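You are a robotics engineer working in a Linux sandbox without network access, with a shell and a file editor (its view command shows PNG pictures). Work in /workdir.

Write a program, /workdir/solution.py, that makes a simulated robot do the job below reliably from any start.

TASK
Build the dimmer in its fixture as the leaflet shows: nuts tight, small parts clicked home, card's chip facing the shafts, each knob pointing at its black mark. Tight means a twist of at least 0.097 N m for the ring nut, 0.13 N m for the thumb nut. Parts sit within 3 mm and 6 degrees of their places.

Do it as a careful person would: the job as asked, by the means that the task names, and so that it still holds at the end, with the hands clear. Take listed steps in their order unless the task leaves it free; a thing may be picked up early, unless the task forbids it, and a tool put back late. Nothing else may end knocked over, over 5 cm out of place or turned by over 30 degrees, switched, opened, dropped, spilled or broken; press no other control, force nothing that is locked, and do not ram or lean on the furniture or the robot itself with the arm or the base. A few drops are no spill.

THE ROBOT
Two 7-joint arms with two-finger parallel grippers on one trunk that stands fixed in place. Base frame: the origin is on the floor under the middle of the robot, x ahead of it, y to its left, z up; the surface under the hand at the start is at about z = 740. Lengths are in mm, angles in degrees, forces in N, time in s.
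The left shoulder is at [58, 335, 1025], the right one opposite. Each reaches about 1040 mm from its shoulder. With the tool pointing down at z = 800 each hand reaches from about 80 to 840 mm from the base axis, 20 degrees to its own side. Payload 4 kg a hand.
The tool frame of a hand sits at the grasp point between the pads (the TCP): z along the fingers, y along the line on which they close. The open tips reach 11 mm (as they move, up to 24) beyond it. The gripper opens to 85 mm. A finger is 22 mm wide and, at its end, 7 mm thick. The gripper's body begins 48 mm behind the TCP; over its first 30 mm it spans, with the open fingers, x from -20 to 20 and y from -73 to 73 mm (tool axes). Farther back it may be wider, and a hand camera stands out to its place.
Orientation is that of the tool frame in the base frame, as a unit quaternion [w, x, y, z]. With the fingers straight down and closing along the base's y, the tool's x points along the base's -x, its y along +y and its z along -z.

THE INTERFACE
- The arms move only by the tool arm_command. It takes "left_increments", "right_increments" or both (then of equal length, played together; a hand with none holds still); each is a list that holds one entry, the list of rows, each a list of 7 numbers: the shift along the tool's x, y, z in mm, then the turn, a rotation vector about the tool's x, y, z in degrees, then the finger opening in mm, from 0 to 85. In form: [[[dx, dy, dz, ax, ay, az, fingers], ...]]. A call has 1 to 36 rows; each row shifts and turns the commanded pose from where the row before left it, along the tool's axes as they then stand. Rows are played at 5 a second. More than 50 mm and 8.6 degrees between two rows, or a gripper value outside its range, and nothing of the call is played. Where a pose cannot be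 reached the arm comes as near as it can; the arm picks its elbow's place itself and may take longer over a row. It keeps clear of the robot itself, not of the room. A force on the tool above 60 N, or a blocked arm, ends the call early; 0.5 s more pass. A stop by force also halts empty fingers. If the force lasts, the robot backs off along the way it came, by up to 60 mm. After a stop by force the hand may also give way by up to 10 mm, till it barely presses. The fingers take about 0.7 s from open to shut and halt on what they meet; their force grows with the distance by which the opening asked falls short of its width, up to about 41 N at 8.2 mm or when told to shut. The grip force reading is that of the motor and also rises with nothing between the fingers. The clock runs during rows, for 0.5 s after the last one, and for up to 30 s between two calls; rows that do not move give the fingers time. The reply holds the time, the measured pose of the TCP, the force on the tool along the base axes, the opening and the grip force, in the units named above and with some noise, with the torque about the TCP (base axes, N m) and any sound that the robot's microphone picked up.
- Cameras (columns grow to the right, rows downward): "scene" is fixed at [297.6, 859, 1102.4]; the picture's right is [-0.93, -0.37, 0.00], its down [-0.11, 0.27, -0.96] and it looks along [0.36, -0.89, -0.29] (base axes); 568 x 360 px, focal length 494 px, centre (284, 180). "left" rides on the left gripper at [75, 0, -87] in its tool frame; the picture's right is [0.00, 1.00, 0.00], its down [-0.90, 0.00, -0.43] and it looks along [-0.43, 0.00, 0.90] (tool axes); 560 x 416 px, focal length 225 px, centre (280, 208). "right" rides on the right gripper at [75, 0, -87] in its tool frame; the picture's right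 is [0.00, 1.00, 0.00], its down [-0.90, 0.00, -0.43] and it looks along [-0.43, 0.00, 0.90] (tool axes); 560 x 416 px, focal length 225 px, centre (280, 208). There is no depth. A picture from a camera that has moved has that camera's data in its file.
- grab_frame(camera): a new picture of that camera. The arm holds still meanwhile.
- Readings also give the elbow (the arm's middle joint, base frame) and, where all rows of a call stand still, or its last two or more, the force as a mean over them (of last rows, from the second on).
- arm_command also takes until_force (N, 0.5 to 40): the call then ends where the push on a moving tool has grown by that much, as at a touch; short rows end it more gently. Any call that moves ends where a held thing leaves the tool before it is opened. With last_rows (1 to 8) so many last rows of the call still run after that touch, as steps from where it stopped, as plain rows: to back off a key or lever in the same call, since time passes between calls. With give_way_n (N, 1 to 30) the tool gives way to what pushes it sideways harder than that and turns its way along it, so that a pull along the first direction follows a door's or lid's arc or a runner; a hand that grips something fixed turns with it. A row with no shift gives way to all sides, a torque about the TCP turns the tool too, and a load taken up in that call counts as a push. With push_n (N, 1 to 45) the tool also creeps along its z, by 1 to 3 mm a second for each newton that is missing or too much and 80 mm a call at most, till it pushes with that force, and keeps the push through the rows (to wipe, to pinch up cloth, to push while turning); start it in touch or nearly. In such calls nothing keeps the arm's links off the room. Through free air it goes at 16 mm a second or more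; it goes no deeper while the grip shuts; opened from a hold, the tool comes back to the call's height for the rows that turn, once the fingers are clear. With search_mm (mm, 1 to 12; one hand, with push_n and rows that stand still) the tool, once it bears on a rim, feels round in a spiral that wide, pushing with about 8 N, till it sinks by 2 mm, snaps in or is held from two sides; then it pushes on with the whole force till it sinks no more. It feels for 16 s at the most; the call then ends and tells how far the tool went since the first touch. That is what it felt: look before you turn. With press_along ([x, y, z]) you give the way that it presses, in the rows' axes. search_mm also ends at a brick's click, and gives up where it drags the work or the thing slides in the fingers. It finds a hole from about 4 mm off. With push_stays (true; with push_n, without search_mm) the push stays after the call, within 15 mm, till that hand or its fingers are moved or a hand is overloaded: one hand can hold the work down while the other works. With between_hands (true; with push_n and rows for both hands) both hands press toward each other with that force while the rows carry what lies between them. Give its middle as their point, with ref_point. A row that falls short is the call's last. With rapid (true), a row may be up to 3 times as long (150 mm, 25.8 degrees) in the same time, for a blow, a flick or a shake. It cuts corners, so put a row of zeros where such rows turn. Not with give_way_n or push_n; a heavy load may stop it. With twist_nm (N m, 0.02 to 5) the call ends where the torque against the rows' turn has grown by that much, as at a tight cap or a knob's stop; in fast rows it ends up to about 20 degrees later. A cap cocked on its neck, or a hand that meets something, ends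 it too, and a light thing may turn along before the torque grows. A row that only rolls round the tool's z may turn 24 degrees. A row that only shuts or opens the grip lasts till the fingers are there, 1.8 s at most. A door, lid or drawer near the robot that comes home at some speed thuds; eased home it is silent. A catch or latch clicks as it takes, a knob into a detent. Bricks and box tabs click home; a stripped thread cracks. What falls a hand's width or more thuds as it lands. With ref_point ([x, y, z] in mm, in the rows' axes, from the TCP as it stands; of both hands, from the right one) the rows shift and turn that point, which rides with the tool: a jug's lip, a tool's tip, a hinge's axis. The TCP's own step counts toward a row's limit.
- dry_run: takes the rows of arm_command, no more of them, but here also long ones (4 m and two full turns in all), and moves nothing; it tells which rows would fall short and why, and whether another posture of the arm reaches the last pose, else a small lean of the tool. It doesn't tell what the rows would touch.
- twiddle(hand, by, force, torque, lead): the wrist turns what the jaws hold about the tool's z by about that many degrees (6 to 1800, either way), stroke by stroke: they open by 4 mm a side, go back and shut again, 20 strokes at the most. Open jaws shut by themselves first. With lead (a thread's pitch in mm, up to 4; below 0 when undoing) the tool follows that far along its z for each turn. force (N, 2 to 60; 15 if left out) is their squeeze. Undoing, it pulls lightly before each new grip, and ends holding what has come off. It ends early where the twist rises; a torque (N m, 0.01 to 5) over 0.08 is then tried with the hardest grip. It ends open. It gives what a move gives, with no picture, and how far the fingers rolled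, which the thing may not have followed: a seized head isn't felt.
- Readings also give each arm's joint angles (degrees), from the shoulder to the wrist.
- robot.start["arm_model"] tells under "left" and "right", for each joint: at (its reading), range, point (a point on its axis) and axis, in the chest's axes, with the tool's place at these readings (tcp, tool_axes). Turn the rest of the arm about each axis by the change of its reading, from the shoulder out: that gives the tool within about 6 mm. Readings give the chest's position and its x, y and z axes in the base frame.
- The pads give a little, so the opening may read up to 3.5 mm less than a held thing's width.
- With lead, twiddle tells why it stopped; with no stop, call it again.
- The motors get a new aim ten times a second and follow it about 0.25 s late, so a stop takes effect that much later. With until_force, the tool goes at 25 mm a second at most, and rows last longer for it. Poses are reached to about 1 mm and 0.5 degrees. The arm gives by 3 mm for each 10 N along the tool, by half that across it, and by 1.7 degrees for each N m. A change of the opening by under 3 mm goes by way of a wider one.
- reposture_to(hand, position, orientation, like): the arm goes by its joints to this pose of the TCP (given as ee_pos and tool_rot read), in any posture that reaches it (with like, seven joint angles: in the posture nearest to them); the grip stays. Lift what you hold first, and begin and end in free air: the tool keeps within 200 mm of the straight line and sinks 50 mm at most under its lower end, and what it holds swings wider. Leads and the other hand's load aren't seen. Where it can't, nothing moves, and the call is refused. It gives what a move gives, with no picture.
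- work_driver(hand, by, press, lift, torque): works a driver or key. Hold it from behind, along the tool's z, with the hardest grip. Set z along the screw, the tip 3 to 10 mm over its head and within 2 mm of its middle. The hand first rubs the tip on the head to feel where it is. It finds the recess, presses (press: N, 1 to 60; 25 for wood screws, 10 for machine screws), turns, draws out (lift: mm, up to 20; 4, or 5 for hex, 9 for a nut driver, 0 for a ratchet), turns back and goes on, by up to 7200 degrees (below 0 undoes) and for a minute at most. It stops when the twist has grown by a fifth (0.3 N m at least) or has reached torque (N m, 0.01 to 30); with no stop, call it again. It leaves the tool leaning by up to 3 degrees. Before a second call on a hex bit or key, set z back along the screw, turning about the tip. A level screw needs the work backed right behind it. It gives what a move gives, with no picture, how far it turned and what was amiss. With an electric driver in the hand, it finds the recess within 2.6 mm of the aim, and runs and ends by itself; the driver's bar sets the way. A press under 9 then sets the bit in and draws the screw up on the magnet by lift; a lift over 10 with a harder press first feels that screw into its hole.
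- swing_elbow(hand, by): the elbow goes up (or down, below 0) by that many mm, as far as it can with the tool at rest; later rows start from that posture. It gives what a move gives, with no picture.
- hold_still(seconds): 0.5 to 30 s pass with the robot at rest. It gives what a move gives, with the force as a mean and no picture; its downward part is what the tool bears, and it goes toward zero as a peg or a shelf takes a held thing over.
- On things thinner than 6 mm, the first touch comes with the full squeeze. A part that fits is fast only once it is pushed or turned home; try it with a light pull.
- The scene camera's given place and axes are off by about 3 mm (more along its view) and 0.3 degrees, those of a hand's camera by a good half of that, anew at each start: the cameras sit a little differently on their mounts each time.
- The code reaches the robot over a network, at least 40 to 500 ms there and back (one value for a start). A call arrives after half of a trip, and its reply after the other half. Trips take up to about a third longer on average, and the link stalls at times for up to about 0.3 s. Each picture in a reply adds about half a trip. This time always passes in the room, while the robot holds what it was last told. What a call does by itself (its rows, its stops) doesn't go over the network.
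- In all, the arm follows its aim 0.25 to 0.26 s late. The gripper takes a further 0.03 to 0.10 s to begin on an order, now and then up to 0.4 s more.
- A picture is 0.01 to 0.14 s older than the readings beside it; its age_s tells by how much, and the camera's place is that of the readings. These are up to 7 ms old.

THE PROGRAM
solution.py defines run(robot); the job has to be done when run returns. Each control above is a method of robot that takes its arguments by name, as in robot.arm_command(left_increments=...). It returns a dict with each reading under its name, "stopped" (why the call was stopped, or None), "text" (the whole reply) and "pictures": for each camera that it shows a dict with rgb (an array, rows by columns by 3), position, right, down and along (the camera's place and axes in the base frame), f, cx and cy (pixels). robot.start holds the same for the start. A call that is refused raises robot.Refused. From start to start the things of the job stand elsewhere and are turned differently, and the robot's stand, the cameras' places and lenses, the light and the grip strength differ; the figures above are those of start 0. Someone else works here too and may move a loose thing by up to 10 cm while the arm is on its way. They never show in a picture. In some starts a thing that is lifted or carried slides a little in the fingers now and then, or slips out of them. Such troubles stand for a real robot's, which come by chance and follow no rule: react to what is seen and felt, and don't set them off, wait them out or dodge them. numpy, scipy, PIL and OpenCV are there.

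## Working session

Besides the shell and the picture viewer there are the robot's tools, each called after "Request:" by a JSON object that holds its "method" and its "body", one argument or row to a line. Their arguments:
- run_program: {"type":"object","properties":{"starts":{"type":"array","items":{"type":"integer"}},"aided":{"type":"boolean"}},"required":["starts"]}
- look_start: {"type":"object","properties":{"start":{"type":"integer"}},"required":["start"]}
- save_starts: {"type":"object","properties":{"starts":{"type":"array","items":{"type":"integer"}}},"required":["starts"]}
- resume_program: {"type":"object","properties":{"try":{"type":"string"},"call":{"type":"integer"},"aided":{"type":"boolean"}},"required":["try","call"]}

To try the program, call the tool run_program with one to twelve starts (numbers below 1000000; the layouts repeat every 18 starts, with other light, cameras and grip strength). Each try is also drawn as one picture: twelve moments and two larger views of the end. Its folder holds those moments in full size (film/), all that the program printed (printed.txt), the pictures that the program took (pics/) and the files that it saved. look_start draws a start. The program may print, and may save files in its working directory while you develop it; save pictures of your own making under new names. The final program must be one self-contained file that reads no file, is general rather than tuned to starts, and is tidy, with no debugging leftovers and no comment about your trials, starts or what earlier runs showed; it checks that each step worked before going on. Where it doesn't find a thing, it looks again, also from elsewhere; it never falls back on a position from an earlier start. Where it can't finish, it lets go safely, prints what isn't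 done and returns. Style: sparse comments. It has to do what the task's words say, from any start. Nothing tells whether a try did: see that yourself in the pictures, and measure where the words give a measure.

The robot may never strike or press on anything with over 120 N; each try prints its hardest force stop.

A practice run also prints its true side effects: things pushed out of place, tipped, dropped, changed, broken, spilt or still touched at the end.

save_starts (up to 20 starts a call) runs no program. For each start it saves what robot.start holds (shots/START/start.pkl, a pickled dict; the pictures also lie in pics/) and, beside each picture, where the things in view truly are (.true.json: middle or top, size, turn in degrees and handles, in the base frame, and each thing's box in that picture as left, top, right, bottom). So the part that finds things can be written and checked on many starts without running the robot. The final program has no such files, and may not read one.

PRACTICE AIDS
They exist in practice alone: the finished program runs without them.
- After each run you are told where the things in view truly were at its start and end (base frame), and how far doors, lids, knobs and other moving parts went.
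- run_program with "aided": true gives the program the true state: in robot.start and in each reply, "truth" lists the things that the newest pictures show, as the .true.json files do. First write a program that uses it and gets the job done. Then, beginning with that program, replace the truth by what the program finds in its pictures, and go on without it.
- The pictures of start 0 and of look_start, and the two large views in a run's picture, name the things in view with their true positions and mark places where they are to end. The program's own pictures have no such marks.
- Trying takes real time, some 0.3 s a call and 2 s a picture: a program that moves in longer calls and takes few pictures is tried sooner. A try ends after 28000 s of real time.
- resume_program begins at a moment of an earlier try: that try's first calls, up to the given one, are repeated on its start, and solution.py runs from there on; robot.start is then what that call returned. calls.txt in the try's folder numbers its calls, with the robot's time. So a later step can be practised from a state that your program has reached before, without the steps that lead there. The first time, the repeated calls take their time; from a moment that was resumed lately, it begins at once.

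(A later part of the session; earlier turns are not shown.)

```bash
cd /workdir && cat src/b_shapes.py src/c_vision.py
```

```text
# ---------------------------------------------------------------- shapes

class Shape:
    """Edges to look for, and the boxes and upright cylinders that hide them or stand in the way."""

    def __init__(self, step=2.0):
        self.step = step
        self.points, self.tangents, self.radii = np.zeros((0, 3)), np.zeros((0, 3)), np.zeros(0)
        self.boxes, self.cylinders = np.zeros((0, 6)), np.zeros((0, 5))

    def edge(self, points, tangents, radius=0.0):
        self.points = np.vstack([self.points, points])
        self.tangents = np.vstack([self.tangents, np.broadcast_to(tangents, points.shape)])
        self.radii = np.append(self.radii, np.broadcast_to(radius, len(points)))
        return self

    def line(self, a, b, radius=0.0):
        a, b = np.array(a, float), np.array(b, float)
        n = int(np.clip(np.linalg.norm(b - a) / self.step - 1, 1, 24))
        return self.edge(np.linspace(a, b, n + 2)[1:-1], unit(b - a), radius)

    def rod(self, a, b, radius):
        return self.line(a, b, radius).line(a, b, -radius)

    def ball(self, centre, radius):
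        return self.edge(np.tile(centre, (24, 1)), around(np.arange(24) * 15), radius)

    def frame(self, x, y, hx, hy, z):
        for s in (-1, 1):
            self.line((x + s * hx, y - hy, z), (x + s * hx, y + hy, z))
            self.line((x - hx, y + s * hy, z), (x + hx, y + s * hy, z))
        return self

    def circle(self, x, y, z, r, span=180):
        n = int(max(8, np.radians(2 * span) * r / self.step))
        out = around(span * ((2 * np.arange(n) + 1) / n - 1))
        return self.edge((x, y, z) + r * out, cross(Z, out))

    def box(self, x, y, hx, hy, z0, z1, edges="top"):
        self.boxes = np.vstack([self.boxes, [x, y, (z0 + z1) / 2, hx, hy, (z1 - z0) / 2]])
        if "top" in edges:
            self.frame(x, y, hx, hy, z1)
        if "foot" in edges:
            self.frame(x, y, hx, hy, z0)
        if "sides" in edges:
            for a, b in itertools.product((-hx, hx), (-hy, hy)):
                self.line((x + a, y + b, z0), (x + a, y + b, z1))
        return self

    def cylinder(self, x, y, r, z0, z1, edges="top sides"):
        self.cylinders = np.vstack([self.cylinders, [x, y, (z0 + z1) / 2, r, (z1 - z0) / 2]])
        if "top" in edges:
            self.circle(x, y, z1, r)
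        if "foot" in edges:
            self.circle(x, y, z0, r)
        if "sides" in edges:
            self.rod((x, y, z0), (x, y, z1), r)
        return self

    def outline(self, eye):
        """The edge points, those of round sides moved out to where the eye sees them."""
        return self.points + unit(cross(self.tangents, self.points - eye)) * self.radii[:, None]

    def hides(self, eye, P, margin=-0.35):
        D = eye - P
        D = np.where(abs(D) < 1e-6, 1e-6, D)[:, None]
        off = self.boxes[:, :3] - P[:, None]
        half = np.maximum(self.boxes[:, 3:] + margin, 0.05)
        a, b = (off - half) / D, (off + half) / D
        hit = (np.maximum(np.minimum(a, b).max(2), 0) < np.minimum(np.maximum(a, b).min(2), 1)).any(1)
        off = self.cylinders[:, :3] - P[:, None]
        r, half = self.cylinders[:, 3] + margin, self.cylinders[:, 4] + margin
        dd, od = (D[..., :2] ** 2).sum(2), (off * D)[..., :2].sum(2)
        chord = np.sqrt(np.maximum(od * od - dd * ((off[..., :2] ** 2).sum(2) - r * r), 0))
        a, b = (off[..., 2] - half) / D[..., 2], (off[..., 2] + half) / D[..., 2]
        enter = np.maximum(np.maximum((od - chord) / dd, np.minimum(a, b)), 0)
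        return hit | (enter < np.minimum((od + chord) / dd, np.maximum(a, b))).any(1)

    def distance(self, P):
        """From each point to the nearest solid; below 0 inside."""
        out = abs(P[:, None] - self.boxes[:, :3]) - self.boxes[:, 3:]
        off = P[:, None] - self.cylinders[:, :3]
        rim = np.stack([np.hypot(off[..., 0], off[..., 1]), abs(off[..., 2])], 2) - self.cylinders[:, 3:]
        return np.hstack([np.linalg.norm(np.maximum(d, 0), axis=2) + np.minimum(d.max(2), 0)
                          for d in (out, rim)]).min(1)

    def solids(self):
        """For each solid, points along its rims and corners."""
        found = []
        for x, y, z, hx, hy, hz in self.boxes:
            rims = Shape(3.0).box(x, y, hx, hy, z - hz, z + hz, "top foot sides")
            found.append(np.vstack([rims.points, (x, y, z) + CORNERS * (hx, hy, hz)]))
        for x, y, z, r, hz in self.cylinders:
            found.append(Shape(3.0).cylinder(x, y, r, z - hz, z + hz, "top foot").points)
        return found

    def skin(self):
        return np.vstack(self.solids)

    def bounds(self):
        return self.skin.min(0), self.skin.max(0)

    def radius(self):
        return np.linalg.norm(self.skin[:, :2], axis=1).max()


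CORNERS = np.array(list(itertools.product((-1.0, 1.0), repeat=3)))


@functools.lru_cache(maxsize=None)
def gripper(opening):
    """The hand in its tool frame."""
    shape, half, tip = Shape(), opening / 2, tip_depth(opening)
    for s in (-1, 1):
        shape.box(0, s * (half + 3.5), 11, 3.5, tip - 38, tip, "")
        shape.box(0, s * (half + 7), 11, 7, tip - 38, tip - 24, "")
        shape.box(0, s * (half + 14), 18, 14, tip - 56, tip - 38, "")
    shape.box(0, 0, 20, 52 + half / 2, -80, tip - 56, "")
    return shape.box(0, 0, 42, 60, -200, -78, "").box(70, 0, 28, 25, -120, -97, "")


CHANNELS = {"red": 60.0, "yellow": 20.0, "green": -20.0, "blue": -60.0}
SHAFT_X, LENS_X, STUD_Y = -10.0, 18.0, 100.0
PINS = ((17, 78), (-17, 78), (17, -70), (-17, -78))


def fixture_shape():
    shape = Shape(5.0).box(0, 0, 49.5, 144.3, 0, 6).box(0, 0, 37.7, 123.5, 6, 12).box(0, 0, 28.8, 114.6, 12, 14)
    for x, y in itertools.product((-40, 40), (-135, 135)):
        shape.circle(x, y, 7.4, 3)
    for x, y in PINS:
        shape.cylinder(x, y, 3.4, 14, 20).cylinder(x, y, 1.6, 20, 27, "")
    for y in (-STUD_Y, STUD_Y):
        shape.cylinder(0, y, 4.25, 14, 42).cylinder(0, y, 2.0, 42, 57, "")
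    return shape


def board_shape():
    shape = Shape(3.5).box(0, 0, 24, 85, 0, 1.6)
    for x, y in PINS:
        shape.circle(x, y, 1.6, 2)
    for y in CHANNELS.values():
        shape.box(SHAFT_X, y, 8.3, 8.3, 1.6, 13, "").cylinder(SHAFT_X, y, 8.25, 13, 21.8, "top")
        shape.cylinder(SHAFT_X, y, 3.8, 21.8, 35.5, "sides").cylinder(SHAFT_X, y, 3, 35.5, 49)
    shape.box(13, 40, 10.3, 12.5, 1.6, 8.5).box(13, 0, 3.8, 15, 1.6, 8.4).frame(13, 0, 1.5, 12.8, 8.4)
    return shape.box(13, -28, 6, 3, 1.6, 9, "").box(13, -52, 6, 3, 1.6, 9, "")


def cover_shape():
    shape = Shape(4.0).box(0, 0, 29, 113, 0, 30, "top foot sides")
    for y in CHANNELS.values():
        shape.circle(SHAFT_X, y, 30, 4.2).circle(SHAFT_X, y, 30, 11.75, 125).circle(SHAFT_X, y, 30, 13.8, 125)
        shape.circle(LENS_X, y, 30, 3.9).circle(LENS_X, y, 30, 6.6).circle(LENS_X, y, 30, 8.9)
    return shape.circle(0, STUD_Y, 30, 3).circle(0, -STUD_Y, 30, 3)


def tray_shape():
    shape = Shape(3.0).box(0, 0, 45, 90, 0, 4).box(25, 45, 3.8, 15, 4, 11)
    for y in (-67.5, -22.5, 22.5, 67.5):
        shape.cylinder(-25, y, 7.2, 4, 9.5, "top").circle(-25, y, 9.5, 4.1)
    return shape.box(25, -33, 6, 3, 4, 15, "").box(25, -57, 6, 3, 4, 15, "")


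FIXTURE, BOARD, COVER, TRAY = fixture_shape(), board_shape(), cover_shape(), tray_shape()
RELAY = Shape().box(0, 0, 7.5, 9.5, 0, 18, "top foot sides")
CARD = Shape().box(0, 0, 0.8, 12, 0, 19, "top sides").box(-1.8, 0, 1, 6, 9, 17, "")
FUSE = Shape().box(0, 0, 2.2, 16, -2.2, 2.2, "").rod((0, -16, 0), (0, 16, 0), 3)
THUMB_NUT = Shape().cylinder(0, 0, 8.7, 4, 12, "top foot sides").cylinder(0, 0, 5, 0, 4, "").circle(0, 0, 12, 2.7)
RING_NUT = Shape(1.5).cylinder(0, 0, 7.3, 0, 9, "top foot sides").circle(0, 0, 9, 4.1)
LENS = Shape(1.5).cylinder(0, 0, 6, 6, 12.5, "foot sides").cylinder(0, 0, 3.3, 0, 6, "foot sides")
LENS.ball((0, 0, 12), 6).cylinder(0, 0, 4.3, 12.5, 16.2, "").cylinder(0, 0, 2, 16, 17.7, "")
DOME = Shape().cylinder(0, 0, 5.9, 12.9, 13).cylinder(0, 0, 4.3, 13, 16.2).cylinder(0, 0, 2, 16, 17.7)
KNOB = Shape().cylinder(0, 0, 10.1, 0, 17, "foot sides").cylinder(0, 0, 9.4, 17, 18, "top")


# ---------------------------------------------------------------- pictures

HUES = {"red": (-28, 35, 0.25), "orange": (-62, -28, 0.25), "yellow": (-108, -62, 0.14), "green": (-168, -108, 0.2),
        "blue": (95, 138, 0.3), "bench": (138, 185, 0.16)}
LABEL = {name: k for k, name in enumerate(["other", "pale", "dark", "hidden", *HUES])}


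def camera_pose(picture):
    u, _, vt = np.linalg.svd(np.stack([picture["right"], picture["down"], picture["along"]], 1))
    return pose(picture["position"], u @ vt)


class Eye:
    """A hand's camera: its given mount, and how it truly sits and magnifies."""

    def __init__(self, picture, tool):
        self.mounts = [inv(tool) @ camera_pose(picture)]
        self.errors = np.zeros(7)

    @property
    def mount(self):
        turns = [rotvec(inv(self.mounts[0]) @ T) for T in self.mounts]
        return pose(np.median([T[:3, 3] for T in self.mounts], 0), self.mounts[0][:3, :3] @ rot(np.median(turns, 0)))


class View:
    def __init__(self, eye, picture, opening=None):
        self.eye, self.rgb, self.opening, self.on_hand = eye, picture["rgb"], opening, opening is not None
        self.given, self.given_f = camera_pose(picture), picture["f"]
        self.centre = np.array([picture["cx"], picture["cy"]]) - 0.5
        self.tool = self.given @ inv(eye.mount)
        self.size = np.array(self.rgb.shape[1::-1])

    @property
    def camera(self):
        return self.given @ pose(self.eye.errors[:3], rot(self.eye.errors[3:6]))

    @property
    def f(self):
        return self.given_f * (1 + self.eye.errors[6] / 100)

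    def smooth(self):
        return cv2.GaussianBlur(self.rgb.astype(np.float32), (0, 0), 0.6)

    def edges(self):
        """For eight directions, how clearly (0 to 255) an edge runs across it at each pixel."""
        gx, gy = (cv2.Sobel(self.smooth, cv2.CV_32F, k, 1 - k, scale=1 / 8) for k in (1, 0))
        xx, xy, yy = (gx * gx).sum(2), (gx * gy).sum(2), (gy * gy).sum(2)
        steep = [np.sqrt(np.maximum(xx * c * c + xy * 2 * c * s + yy * s * s, 0))
                 for c, s in around(np.arange(8) * 22.5)[:, :2].astype(np.float32)]
        return np.stack([cv2.GaussianBlur(255 * np.maximum(steep[k] - steep[k - 4], 0) / (steep[k] + 8), (0, 0), 0.8)
                         .astype(np.uint8) for k in range(8)])

    def labels(self):
        """The colour class of each pixel, with the light's cast taken from the blue bench."""
        r, g, b = cv2.split(np.log(self.smooth + 8))
        red, blue = r - g, b - g
        bench = (abs(red + 0.37) < 0.13) & (abs(blue - 0.21) < 0.1) & (g > 4.2)
        if bench.sum() > 3000:
            red, blue = red - 0.35 - np.median(red[bench]), blue + 0.21 - np.median(blue[bench])
        hue, strength = np.degrees(np.arctan2(blue, red)), np.hypot(red, blue)
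        labels = np.where(strength < 0.14, LABEL["pale"], 0).astype(np.uint8)
        for name, (low, high, least) in HUES.items():
            labels[((hue - low) % 360 < high - low) & (strength > least)] = LABEL[name]
        labels[(labels == LABEL["bench"]) & (blue > 0.37)] = LABEL["blue"]
        labels[self.smooth.max(2) < 42] = LABEL["dark"]
        for box in gripper(round(self.opening)).boxes[:-2] if self.on_hand else ():
            corners = self.project(apply(self.tool, box[:3] + CORNERS * (box[3:] + 0.5)))
            cv2.fillConvexPoly(labels, cv2.convexHull(np.rint(corners).astype(np.int32)), LABEL["hidden"])
        return labels

    def holes(self):
        """Small dark spots with light all round them."""
        light = self.smooth.max(2)
        round_ = cv2.getStructuringElement(cv2.MORPH_ELLIPSE, (21, 21))
        return (light < 0.5 * cv2.morphologyEx(light, cv2.MORPH_CLOSE, round_)) & (self.labels != LABEL["hidden"])

    def project(self, P):
        Q = apply(inv(self.camera), P)
        return self.centre + self.f * Q[..., :2] / np.maximum(Q[..., 2:], 1)

    def colour(self, P):
        u = self.project(P).astype(np.float32)
        return cv2.remap(self.smooth, u.reshape(1, -1, 2), None, cv2.INTER_LINEAR).reshape(P.shape)

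    def meets(self, pixels, z):
        """Where the rays through these pixels reach the height z."""
        q = (np.asarray(pixels, float) - self.centre) / self.f
        rays = np.concatenate([q, np.ones(q.shape[:-1] + (1,))], -1) @ self.camera[:3, :3].T
        return self.camera[:3, 3] + rays * (z - self.camera[2, 3]) / np.minimum(rays[..., 2:], -1e-3)

    def shows(self, P, others=(), margin=0.7):
        """Which points lie in the picture, hidden neither by the hand nor by the other things."""
        u, eye = self.project(P), self.camera[:3, 3]
        ok = ((u > 4) & (u < self.size - 5)).all(1)
        hand = [(gripper(round(self.opening)), self.tool, margin)] if self.on_hand else []
        for shape, T, grown in hand + [(*other, -0.35) for other in others]:
            ok &= ~shape.hides(apply(inv(T), eye), apply(inv(T), P), grown)
        return ok

    def visible(self, shape, T, others=()):
        """The shape's edge points in sight, their pixels and the edges' normals in the picture."""
        P = apply(T, shape.outline(apply(inv(T), self.camera[:3, 3])))
        ok = self.shows(P, [(shape, T), *others])
        P, u = P[ok], self.project(P[ok])
        along = unit(self.project(P + 0.1 * shape.tangents[ok] @ T[:3, :3].T) - u)
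        return P, u, along[:, ::-1] * (-1, 1)

    def match(self, shape, T, reach, others=()):
        """For each edge point: how it moves the edge in the picture, how far off the found edge is, its weight."""
        P, u, normal = self.visible(shape, T, others)
        if not len(P):
            return P, P, np.zeros(0), np.zeros(0)
        s = np.arange(-reach - 1, reach + 1.01, 0.25)
        profile = 0
        for k in (-1, 0, 1):
            q = ((u + k * normal[:, ::-1] * (1, -1))[:, None] + s[:, None] * normal[:, None]).astype(np.float32)
            profile = profile + cv2.remap(self.smooth, q[..., 0], q[..., 1], cv2.INTER_CUBIC,
                                          borderMode=cv2.BORDER_REPLICATE) / 3
        steep, s = np.linalg.norm(profile[:, 4:] - profile[:, :-4], axis=2), s[3:-3]
        a, b, c = steep[:, :-2], steep[:, 1:-1], steep[:, 2:]
        score = b * ((b >= a) & (b > c)) * np.exp(-0.85 * (s / reach) ** 2)
        best = np.arange(len(P)), score.argmax(1)
        off = s[best[1]] + 0.125 * (a - c)[best] / np.minimum((a - 2 * b + c)[best], -1e-6)
        weight = np.clip((b[best] - 3) / 17, 0, 1) * (score[best] > 0)
        slope = np.stack([((self.project(P + 0.01 * axis) - u) * normal).sum(1) * 100 for axis in (X, Y, Z)], 1)
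        return P, slope, np.clip(off, -reach, reach), weight


def motion_rows(frame, P, slope):
    """How shifts and turns in this frame move the edges."""
    P, slope = apply(inv(frame), P), slope @ frame[:3, :3]
    return np.hstack([slope, np.radians(cross(P, slope))])


def robust_step(J, off, weight, x, loose, reach):
    prior, step = 0.25 / (np.asarray(loose, float) + 1e-4) ** 2, np.zeros(len(x))
    for k in range(8):
        w = weight / (1 + ((J @ step - off) / (reach * (0.6 if k < 2 else 0.25))) ** 2)
        step = np.linalg.solve(J.T @ (J * w[:, None]) + np.diag(prior), J.T @ (w * off) - prior * x)
    return step


def support(shape, T, views, others=()):
    """The share of the edge points in sight that lie on an edge, and their number."""
    found = [view.match(shape, T, 2.0, others)[2:] for view in views]
    off, weight = map(np.concatenate, zip(*found))
    return (np.minimum(3 * weight, 1) * np.exp(-off ** 2)).sum() / (len(off) + len(shape.points) / 16), len(off)


STANDING = (20, 20, 0, 0, 0, 20)


def fit(shape, T, views, loose=STANDING, reaches=(3, 2.5, 2, 1.5, 1.5), frame=None, others=(), start=None):
    """Moves the shape onto the pictures' edges; loose tells how freely it may shift and turn in the frame."""
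    frame = T if frame is None else frame
    first = np.eye(4) if start is None else inv(frame) @ start @ inv(T) @ frame
    x = np.concatenate([first[:3, 3], rotvec(first)])
    for reach in reaches:
        moved = frame @ pose(x[:3], rot(x[3:]))
        P, slope, off, weight = map(np.concatenate, zip(*[view.match(shape, moved @ inv(frame) @ T, reach, others)
                                                          for view in views]))
        x += robust_step(motion_rows(pose(moved[:3, 3], frame[:3, :3]), P, slope), off, weight, x, loose, reach)
    return frame @ pose(x[:3], rot(x[3:])) @ inv(frame) @ T


def grid(span, step, axes=(X, Y)):
    ticks = np.arange(-int(span / step), int(span / step) + 1) * step
    return np.array(list(itertools.product(ticks, repeat=len(axes)))) @ np.array(axes)


def sweep(shape, poses, shifts, views, others=()):
    """The shifted pose whose edges the pictures show best, and its score."""
    best = -1.0, poses[0]
    for T in poses:
        total, count = np.zeros(len(shifts)), 4
        for view in views:
            P, _, normal = view.visible(shape, T, others)
            thin = len(P) // 250 + 1
            u = np.rint(view.project(P[::thin] + shifts[:, None])).astype(int).clip(0, view.size - 1)
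            way = np.rint(heading(normal[::thin].T) / 22.5).astype(int) % 8
            total += view.edges[way, u[..., 1], u[..., 0]].sum(1) * (thin / 255)
            count += len(P)
        if total.max() / count > best[0]:
            best = total.max() / count, shifted(T, shifts[total.argmax()])
    return best[1], best[0]


def turned(T, angles):
    return [pose(T[:3, 3], rot(Z * a) @ T[:3, :3]) for a in angles]


def calibrate(eye, T, views, others=()):
    """Finds the camera's errors and the fixture's pose together, from views on all sides of it."""
    first, x = T, np.concatenate([np.zeros(6), eye.errors])
    loose = (10, 10, 3, 0.05, 0.05, 3, 2, 2, 2, 0.4, 0.4, 0.4, 1)
    for reach in (5, 4, 3, 3, 2, 2, 1.5, 1.5, 1.5):
        rows = []
        for view in views:
            P, slope, off, weight = view.match(FIXTURE, T, reach, others)
            Q = apply(inv(view.camera), P)
            zoom = ((slope @ view.camera[:3, :2]) * Q[:, :2]).sum(1) / 100
            rows.append((np.column_stack([motion_rows(T, P, slope), -motion_rows(view.camera, P, slope), zoom]),
                         off, weight))
        x += robust_step(*map(np.concatenate, zip(*rows)), x, loose, reach)
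        T, eye.errors = first @ pose(x[:3], rot(x[3:6])), x[6:].copy()
    return T
```

```bash
cd /workdir && cat src/d_plan.py src/e_find.py
```

```text
# ---------------------------------------------------------------- parts and grips

@dataclasses.dataclass(eq=False)
class Grip:
    """The tool's pose in a part's frame, and the part's width there."""
    tool: np.ndarray
    width: float
    cost: float


def grips(places, width, bite, floor, yaws, lean=40, cost=0.0):
    """Grips whose finger tips reach down to bite at the part's axis, and nowhere under floor."""
    found = []
    for (x, y), yaw, pitch in itertools.product(places, yaws, range(-lean, lean + 1, 5)):
        R = rot(Z * yaw) @ FLIP @ rot(Y * pitch)
        along = np.clip((bite + 1 - floor) / (abs(R[2, 0]) + 1e-6), 5, 11)
        tip = np.array([x, y, max(bite, floor + along * abs(R[2, 0]))]) + (11 - along) * np.sign(R[2, 0]) * R[:, 0]
        found.append(Grip(pose(tip - tip_depth(width) * R[:, 2], R), width, cost + abs(pitch) / 5))
    return found


def clearance(P, others, enough=8.0):
    """The least distance from the points to these things, up to enough."""
    least = enough
    for shape, T in others:
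        Q = apply(inv(T), P)
        Q = Q[((Q > shape.bounds[0] - enough) & (Q < shape.bounds[1] + enough)).all(1)]
        if len(Q):
            least = min(least, shape.distance(Q).min())
    return least


def room(shape, T, others, enough=8.0):
    """The least distance between a shape and these things, up to enough."""
    near = [(other, U) for other, U in others
            if np.linalg.norm(T[:2, 3] - U[:2, 3]) < other.radius + shape.radius + enough]
    if not near:
        return enough
    theirs = np.vstack([apply(U, other.skin) for other, U in near])
    return min(clearance(apply(T, shape.skin), near, enough), clearance(theirs, [(shape, T)], enough))


@dataclasses.dataclass(eq=False)
class Kind:
    """A sort of part. It looks the same after a turn by period (0 if round); face is the piece that shows its colours.

    falls lists the ways in which it can lie, as (tilt, turn about its own axis); stub is how much of its lower end
    a hand may hold while the other hand takes it.
    """
    name: str
    shape: Shape
    colours: tuple
    period: int = 0
    grips: list = ()
    falls: tuple = ()
    stub: float = 0.0
    face: Shape = None
    bore: float = 0.0

    @property
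    def large(self):
        return self.shape.radius > 50

    def rests(self):
        """Its poses on a floor, upright first."""
        found = []
        for tilt, turn in ((0, 0), *self.falls):
            R = rot(Y * tilt) @ rot(Z * turn)
            P = self.shape.skin @ R.T
            found.append(pose((-(P[:, 0].min() + P[:, 0].max()) / 2 * (tilt > 0), 0, -P[:, 2].min()), R))
        return found


@dataclasses.dataclass(eq=False)
class Thing:
    kind: Kind
    pose: np.ndarray
    score: float = 1.0
    fall: int = 0

    def __iter__(self):
        return iter((self.kind.shape, self.pose))

    @property
    def at(self):
        return self.pose[:3, 3]

    @property
    def rest(self):
        return self.kind.rests[self.fall]

    @property
    def ground(self):
        """The level frame on the floor under it."""
        return self.pose @ inv(self.rest)

    @property
    def lies(self):
        return self.rest[2, 2] < 0.5


ROUND, AXIS = range(0, 360, 15), [(0, 0)]
SIDE, OVER = (90, 0), (180, 0)
fixture_kind = Kind("fixture", FIXTURE, ("orange",), 180)
tray_kind = Kind("tray", TRAY, ("pale",), 360)
board_kind = Kind("board", BOARD, ("green",), 360, [
    grip for y in CHANNELS.values() for yaw in ROUND if abs(wrap(2 * yaw)) >= 90
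    for grip in grips([(SHAFT_X, y)], 16.5, 13.5, 13.5, [yaw], cost=abs(y) / 10 + 2 - abs(wrap(2 * yaw)) / 90)])
cover_kind = Kind("cover", COVER, ("pale",), 360, [
    grip for y in range(-40, 41, 20) for grip in grips([(0, y)], 58, 8, 4, (90, 270), cost=abs(y) / 3)])
relay_kind = Kind("relay", RELAY, ("blue",), 180, [
    grip for x in (0, -5, 5) for bite in (10.5, 12.5)
    for grip in grips([(x, 0)], 19, bite, bite - 1, (0, 180), cost=abs(x) / 2 + bite - 10.5)], (SIDE, (90, 90), OVER), 7)
card_kind = Kind("card", CARD, ("red",), 360, [
    grip for bite in (11, 13) for grip in grips([(-1, 0)], 3.6, bite, bite - 1, (90, 270), cost=bite - 11)],
    (SIDE, (90, 180)), 7)
fuse_kind = Kind("fuse", FUSE, ("pale", "other"), 180, [
    grip for x in (0, -5, 5) for grip in grips([(x, 0)], 32, -2.2, -3.2, (0, 180), 40 - 6 * abs(x), abs(x) / 2)])
thumb_kind = Kind("thumb nut", THUMB_NUT, ("yellow", "orange"), 0, grips(AXIS, 17.6, 4.5, 1, ROUND),
                  ((47, 0), SIDE, OVER), 3.2, bore=2.6)
ring_kind = Kind("ring nut", RING_NUT, ("pale", "dark"), 0, grips(AXIS, 14.6, 2, 1, ROUND), (SIDE,), 3,
                 Shape().cylinder(0, 0, 7.3, 8.8, 9), 3.7)
lens_kinds = {colour: Kind(colour + " lens", LENS, (colour,), 0, grips(AXIS, 12, 7.4, 6.8, ROUND, 35), (SIDE,), 4.5, DOME)
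              for colour in CHANNELS}
knob_kinds = {colour: Kind(colour + " knob", KNOB, (colour,), 0, grips(AXIS, 20.4, 6, 1.5, ROUND), (SIDE, OVER), 6)
              for colour in CHANNELS}
NUTS = (thumb_kind, ring_kind)
SMALL = [relay_kind, *NUTS, *lens_kinds.values(), *knob_kinds.values()]
SPARE, RELEASE = 9.0, 4.5


def on_floor(thing, choices):
    return [Grip(inv(thing.rest) @ grip.tool, grip.width, grip.cost) for grip in choices]


def tip_height(thing):
    """How near the floor the finger tips go to pick up a fallen part; for the thin card they touch it."""
    return -1.0 if thing.kind is card_kind else 1.0


def rough_grips(thing):
    """For moving a part to a better place."""
    kind = thing.kind
    if thing.lies:
        length, width, _ = np.ptp(apply(thing.rest, kind.shape.skin), axis=0)
        low = tip_height(thing)
        return on_floor(thing, grips(AXIS, width, low, low, (0, 180)) + grips(AXIS, length, low, low, (90, 270), cost=3))
    if kind.shape is LENS:
        return grips(AXIS, 12, 4, 1, ROUND, 45)
    if kind is not cover_kind:
        return kind.grips
    found = []
    for y, roll in itertools.product(range(-60, 61, 20), range(-18, 19, 6)):
        for grip in grips([(0, y)], 58, 3, 2, (90, 270), 55, abs(y) / 2.5 + abs(roll) * 0.8):
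            tip = apply(grip.tool, Z * tip_depth(58))
            rolled = pose(tip + Z * abs(roll) * 0.68, rot(Y * roll)) @ pose(-tip) @ grip.tool
            found.append(Grip(rolled, grip.width, grip.cost))
    return found


def stub_grips(thing):
    """Grips on the lower end of a fallen part, which leave its top free for the other hand."""
    kind, rest = thing.kind, thing.rest
    width = np.ptp(apply(rest, kind.shape.skin[kind.shape.skin[:, 2] <= kind.stub])[:, 1])
    if rest[2, 2] > -0.5:
        low = tip_height(thing)
        return on_floor(thing, grips([apply(rest, Z * (kind.stub - 11))[:2]], width, low, low, (0, 180), 0))
    low = rest[2, 3] - kind.stub
    leaning = grips(AXIS, width, low, low, range(0, 360, kind.period or 45), 15)
    return on_floor(thing, [grip for grip in leaning if grip.cost == 3])


def high_grips(kind, hold):
    """Grips that stay above the stub in the other hand; those that shut the same way as that hand come first."""
    found = []
    for grip in kind.grips:
        if kind is card_kind or grip.cost == 0:
            low = apply(grip.tool, gripper(round(grip.width)).boxes[0, :3] + CORNERS * (11, 0, 19))[:, 2].min()
            theirs = kind.stub if hold.tool[2, 2] < 0.5 else kind.stub + 0.5
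            across = 1 - abs(grip.tool[:3, 1] @ hold.tool[:3, 1])
            found.append(Grip(shifted(grip.tool, Z * max(theirs + 2.2 - low, 0)), grip.width, grip.cost + 3 * across))
    return found


def posture_cost(arm, tool, opening, others):
    """How awkward it is to work at this pose, and to come down to it."""
    inward, hand = -arm.side * (tool[1, 3] - arm.fixture[1, 3]), gripper(round(opening))
    if inward > 220 or not arm.reaches(tool) or apply(tool, hand.skin)[:, 2].min() < arm.fixture[2, 3] - 1.5:
        return np.inf
    gap = room(hand, tool, others, 5.0)
    return ((5 - gap) ** 2 / 2 + 30 * (gap < 0.3) + max(inward, 0) / 100 + max(arm.stretch(tool) - 715, 0) / 10
            + (max(abs(arm.wrist_angles(tool)[1]) - 100, 0) / 30) ** 2)


@dataclasses.dataclass
class Plan:
    """Who grips a part how and where it goes, in the fixture's frame; then is the other hand's share."""
    cost: float = 60.0
    arm: Arm = None
    grip: Grip = None
    goal: np.ndarray = None
    then: "Plan" = None


def choose(arms, choices, T, goals, here, there):
    """The cheapest plan for taking a part from T to one of the goals."""
    best, known = Plan(), {}
    for grip, arm in itertools.product(sorted(choices, key=lambda grip: grip.cost), arms):
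        if grip.cost >= best.cost:
            break
        cost = grip.cost + posture_cost(arm, T @ grip.tool, grip.width + SPARE, here)
        if cost < best.cost:
            yaw = arm.split(T @ grip.tool)[1]
            for goal, tool in zip(goals, arm.fixture @ np.array(goals) @ grip.tool):
                key = arm, (tool.round(1) + 0).tobytes()
                if key not in known:
                    known[key] = posture_cost(arm, tool, grip.width + RELEASE, there), arm.split(tool)[1]
                total = cost + known[key][0] + abs(known[key][1] - yaw) / 200
                if total < best.cost:
                    best = Plan(total, arm, grip, goal)
    return best


# ---------------------------------------------------------------- finding things

def coloured(labels, colours):
    return np.isin(labels, [LABEL[name] for name in colours])


CELL = 4.0


def seen_from_above(views, colours, middle, height):
    """A grid of points at this height over the bench, and the share of views in which each has these colours."""
    P = middle + np.stack([*np.mgrid[-100:101, -140:141] * CELL, np.full((201, 281), height)], 2)
    total, seen = np.zeros((2, *P.shape[:2]), np.float32)
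    for view in views:
        u = view.project(P).astype(np.float32)
        labels = cv2.remap(view.labels, u, None, cv2.INTER_NEAREST, borderValue=LABEL["hidden"])
        total += coloured(labels, colours)
        seen += labels != LABEL["hidden"]
    return P, np.where(seen > 0, total / np.maximum(seen, 1), 0.25).astype(np.float32)


def slab_guesses(kind, views, middle, count):
    """Poses at which a large part's top face fits the colours seen from above."""
    _, _, z, hx, hy, hz = kind.shape.boxes[0]
    P, chart = seen_from_above(views, kind.colours, middle, z + hz)
    n = int((np.hypot(hx, hy) + 12) / CELL)
    Q = np.stack([*np.mgrid[-n:n + 1, -n:n + 1] * CELL, np.zeros((2 * n + 1, 2 * n + 1))], 2)
    yaws, scores = np.arange(-88, 92, 4), []
    for yaw in yaws:
        out = abs(Q @ rot(Z * yaw))[..., :2] - (hx, hy)
        face = (out.max(2) < 0) & (out.max(2) > (-12 if kind is fixture_kind else -hx))
        bands = [(abs(out[..., k] - 8) < 5) & (out[..., 1 - k] < 0) for k in (0, 1)]
        scores.append(np.minimum(*[cv2.filter2D(chart, -1, np.float32(face / face.sum() - band / band.sum()))
                                   for band in bands]))
    best, yaw = np.max(scores, 0), yaws[np.argmax(scores, 0)]
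    for _ in range(count):
        peak = np.unravel_index(best.argmax(), best.shape)
        if best[peak] > 0.2:
            yield flat(*P[peak][:2], middle[2], yaw[peak]), best[peak]
        best[np.linalg.norm(P - P[peak], axis=2) < 70] = 0


def settle_on(thing, views, others=(), span=5.0, turn=3.0):
    """The part nearby on the same floor, as its edges show it."""
    kind, angles = thing.kind, np.arange(-turn, turn + 0.1, 1.5 if thing.kind.large else 6)
    poses = [T @ thing.rest for T in turned(thing.ground, angles)]
    T, _ = sweep(kind.shape, poses, grid(span, max(span / 6, 0.6)), views, others)
    T = fit(kind.shape, T, views, frame=T @ inv(thing.rest), others=others)
    return Thing(kind, T, support(kind.shape, T, views, others)[0], thing.fall)


def find_large(kind, views, middle, others=()):
    found = []
    for T, _ in slab_guesses(kind, views, middle, 4):
        if clearance(apply(T, [(0, 0, 1)]), others) > 0:
            near = [view for view in views if view.shows(apply(T, kind.shape.points[::5])).mean() > 0.2]
            found += [settle_on(Thing(kind, guess), near, others, 12, 4.5) for guess in turned(T, (0, 180)) if near]
        if found and max(thing.score for thing in found) > 0.6:
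            break
    return max(found, key=lambda thing: thing.score, default=None)


def floor_under(p, table, others):
    """The height of the bench at p, or of the large thing that lies there."""
    heights = [table]
    for shape, T in others:
        x, y, _ = apply(inv(T), p)
        heights += [T[2, 3] + z + hz for bx, by, z, hx, hy, hz in shape.boxes
                    if hx > 20 and abs(x - bx) < hx and abs(y - by) < hy]
    return max(heights)


def silhouette(view, kind, T, bench_around=False):
    """The share of the part's colours on its face, less that just outside its outline; None if too little shows."""
    corners = view.project(apply(T, kind.shape.skin))
    low, high = np.floor(corners.min(0) - 6).astype(int), np.ceil(corners.max(0) + 7).astype(int)
    if (low < -6).any() or (high > view.size + 6).any():
        return None
    low, high = np.maximum(low, 0), np.minimum(high, view.size)
    labels = view.labels[low[1]:high[1], low[0]:high[0]]

    def paint(solids):
        mask = np.zeros(labels.shape, np.uint8)
        for P in solids:
            u = np.rint(8 * (view.project(apply(T, P)) - low)).astype(np.int32)
            cv2.fillConvexPoly(mask, cv2.convexHull(u), 1, shift=3)
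        return mask

    whole, upright = paint(kind.shape.solids), T[2, 2] > 0.9
    face = paint(kind.face.solids) if kind.face and upright else whole
    inside = cv2.erode(face, None) > paint([bore(kind)] if kind.bore and upright else [])
    band = cv2.dilate(whole, None, iterations=3) > cv2.dilate(whole, None)
    clear, own = labels != LABEL["hidden"], coloured(labels, kind.colours)
    if (inside & clear).sum() <= 0.7 * inside.sum() or not (band & clear).any():
        return None
    ground = (labels[band & clear] == LABEL["bench"]).mean() if bench_around else 1
    return (own[inside & clear].mean() - own[band & clear].mean()) * min(0.6 + ground, 1)


def bore(kind):
    return kind.bore * around(ALL_ROUND) + Z * kind.shape.bounds[1][2]


def hull(pixels):
    """The middle and the area of the pixels' convex hull."""
    m = cv2.moments(cv2.convexHull(pixels.astype(np.float32)))
    return np.array([m["m10"], m["m01"]]) / (m["m00"] + 1e-9), m["m00"]


def blobs(mask):
    mask = cv2.morphologyEx(mask.astype(np.uint8), cv2.MORPH_OPEN, np.ones((2, 2), np.uint8))
    contours = cv2.findContours(mask, cv2.RETR_LIST, cv2.CHAIN_APPROX_SIMPLE)[0]
    return [hull(contour - 0.5) for contour in contours if cv2.contourArea(contour, True) < -2]


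def on_bench(p, middle):
    return abs(p[0] - middle[0]) < 400 and abs(p[1] - middle[1]) < 560


def small_guesses(kind, view, middle, others):
    """Poses at which a blob of the part's colour, or a nut's dark hole, has about the right size."""
    signs = [(shape.skin, coloured(view.labels, kind.colours)) for shape in (kind.shape, kind.face) if shape]
    if kind.bore:
        signs.append((bore(kind), view.holes))
    low = [thing for thing in others if thing.kind in (fixture_kind, tray_kind)]
    for P, mask in signs:
        for pixel, area in blobs(mask):
            p = view.meets(pixel, middle[2] + P[:, 2].mean())
            if on_bench(p, middle):
                T = flat(*p[:2], floor_under(p, middle[2], low))
                centre, expected = hull(view.project(apply(T, P)))
                if 0.35 * expected < area < 1.8 * expected:
                    yield shifted(T, p - view.meets(centre, p[2]))


def hole_light(view, kind, T):
    """The brightness of the middle of a part's top, as a share of that around it."""
    top = Z * kind.shape.skin[:, 2].max()
    middle, rim = (view.colour(apply(T, top + r * around(np.arange(0, 360, 30)))).sum(1) for r in (1.0, 5.6))
    return middle.mean() / (np.median(rim) + 1)


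def pointer(view, T):
    """The heading of the white line on a knob's top, and how clearly it stands out."""
    radii, across = np.arange(2.0, 8.3, 0.5), np.arange(-2.5, 2.6, 0.25)
    angles = np.arange(0, 360, 4)
    white = view.colour(apply(T, Z * 18.3 + radii[:, None, None] * around(angles))).min(2)
    ground, along = np.median(white), np.percentile(white, 35, axis=0)
    angle, aside = angles[white.mean(0).argmax()], 0.0
    for _ in range(3):
        out, side = around([angle, angle + 90])
        P = Z * 18.3 + radii[:, None, None] * out + (across + aside)[:, None] * side
        strip = view.colour(apply(T, P)).min(2) - ground
        weight = np.maximum(strip - 0.4 * strip.max(1, keepdims=True), 1e-3)
        slope, aside = np.polyfit(radii, aside + (weight * across).sum(1) / weight.sum(1), 1)
        angle += np.degrees(slope)
    return heading(T[:3, :3] @ around(angle)), (along.max() - ground) / (along.max() + 1)


def sighting(kind, view, T, table, others):
    """The part near T in this view, scored by outline, edges and marks."""
    if kind.period:
        thing = settle_on(Thing(kind, T), [view], others, 1.5, 90)
    else:
        T = fit(kind.shape, T, [view], (20, 20, 0, 0, 0, 0), (2, 1.5, 1.5), others=others)
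        thing = Thing(kind, T, support(kind.shape, T, [view], others)[0])
    thing.score = (silhouette(view, kind, thing.pose, T[2, 3] < table + 1) or 0) * min(0.3 + thing.score, 1)
    if (hole_light(view, kind, thing.pose) < 0.6) != (kind in NUTS):
        thing.score *= 0.4
    if kind.shape in (KNOB, RELAY):
        angle, clearly = pointer(view, thing.pose)
        if (clearly > 0.2) != (kind.shape is KNOB):
            thing.score *= 0.6
        if kind.shape is KNOB:
            thing.pose = flat(*thing.at, angle)
    return thing


def distinct(things, least):
    kept = []
    for thing in sorted(things, key=lambda thing: -thing.score):
        if thing.score > least and all(apart(thing.ground, other.ground) > 12 for other in kept):
            kept.append(thing)
    return kept


def find_small(views, middle, others, near=lambda p: True):
    """The small parts that stand upright in these views, the surest first; near tells which places count."""
    found = []
    for kind, view in itertools.product(SMALL, views):
        for T in small_guesses(kind, view, middle, others):
            if not near(T[:3, 3]):
                continue
            free = all(clearance(apply(T, [Z * (10 if other.kind is tray_kind and kind.shape is LENS else 4)]), [other]) > 3
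                       for other in others)
            in_sight = view.shows(apply(T, [Z * kind.shape.bounds[1][2]]), others)[0]
            if free and in_sight and (silhouette(view, kind, T) or 0) > 0.3:
                thing = sighting(kind, view, T, middle[2], others)
                agree = [silhouette(second, kind, thing.pose) for second in views if second is not view
                         and second.shows(apply(thing.pose, kind.shape.skin), others).mean() > 0.8]
                agree = [share for share in agree if share is not None]
                thing.score *= np.clip(0.6 + np.mean(agree), 0.6, 1) if agree else 0.95
                found.append(thing)
    return distinct(found, 0.45)


def fallen_guesses(kind, view, middle, others, near):
    """For each blob of the part's colour and each way to lie, the pose that fills the blob best."""
    levels = {middle[2], *[T[2, 3] + z + hz for shape, T in others for _, _, z, hx, _, hz in shape.boxes if hx > 20]}
    for pixel, area in blobs(coloured(view.labels, kind.colours)):
        for level in sorted(levels, reverse=True):
            p = view.meets(pixel, level + 4)
            if floor_under(p, middle[2], others) >= level:
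                break
        for fall, rest in enumerate(kind.rests if near(p) else ()):
            found = []
            for yaw in range(0, 360, 20 if kind.period or abs(rest[2, 2]) < 0.9 else 360):
                T = flat(*p[:2], level, yaw) @ rest
                centre, expected = hull(view.project(apply(T, kind.shape.skin)))
                if not 0.25 * expected < area < 2.5 * expected:
                    break
                T = shifted(T, p - view.meets(centre, p[2]))
                found.append(Thing(kind, T, silhouette(view, kind, T) or 0, fall))
            best = max(found, key=lambda thing: thing.score, default=None)
            if best and best.score > 0.3:
                yield best
                yield Thing(kind, turned(best.ground, [180])[0] @ rest, best.score, fall)


def judge(thing, views, others):
    """How well outline and edges agree with the views that show the part."""
    kind, T = thing.kind, thing.pose
    views = [view for view in views if view.shows(apply(T, kind.shape.skin) + Z, others).mean() > 0.7]
    shares = [share for share in (silhouette(view, kind, T) for view in views) if share is not None]
    return np.mean(shares) * min(0.3 + support(kind.shape, T, views, others)[0], 1) if shares else 0.0


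def find_fallen(kind, views, middle, others, near):
    """Parts of this kind however they lie, the surest first; near tells which places count."""
    guesses = [thing for view in views for thing in fallen_guesses(kind, view, middle, others, near)]
    found = []
    for guess in sorted(guesses, key=lambda thing: -thing.score)[:40]:
        seeing = [view for view in views if view.shows(apply(guess.pose, kind.shape.skin) + Z, others).mean() > 0.7]
        if seeing:
            found.append(settle_on(guess, seeing, others, 2.5, 12))
            found[-1].score = judge(found[-1], seeing, others)
    return distinct(found, 0.3)
```

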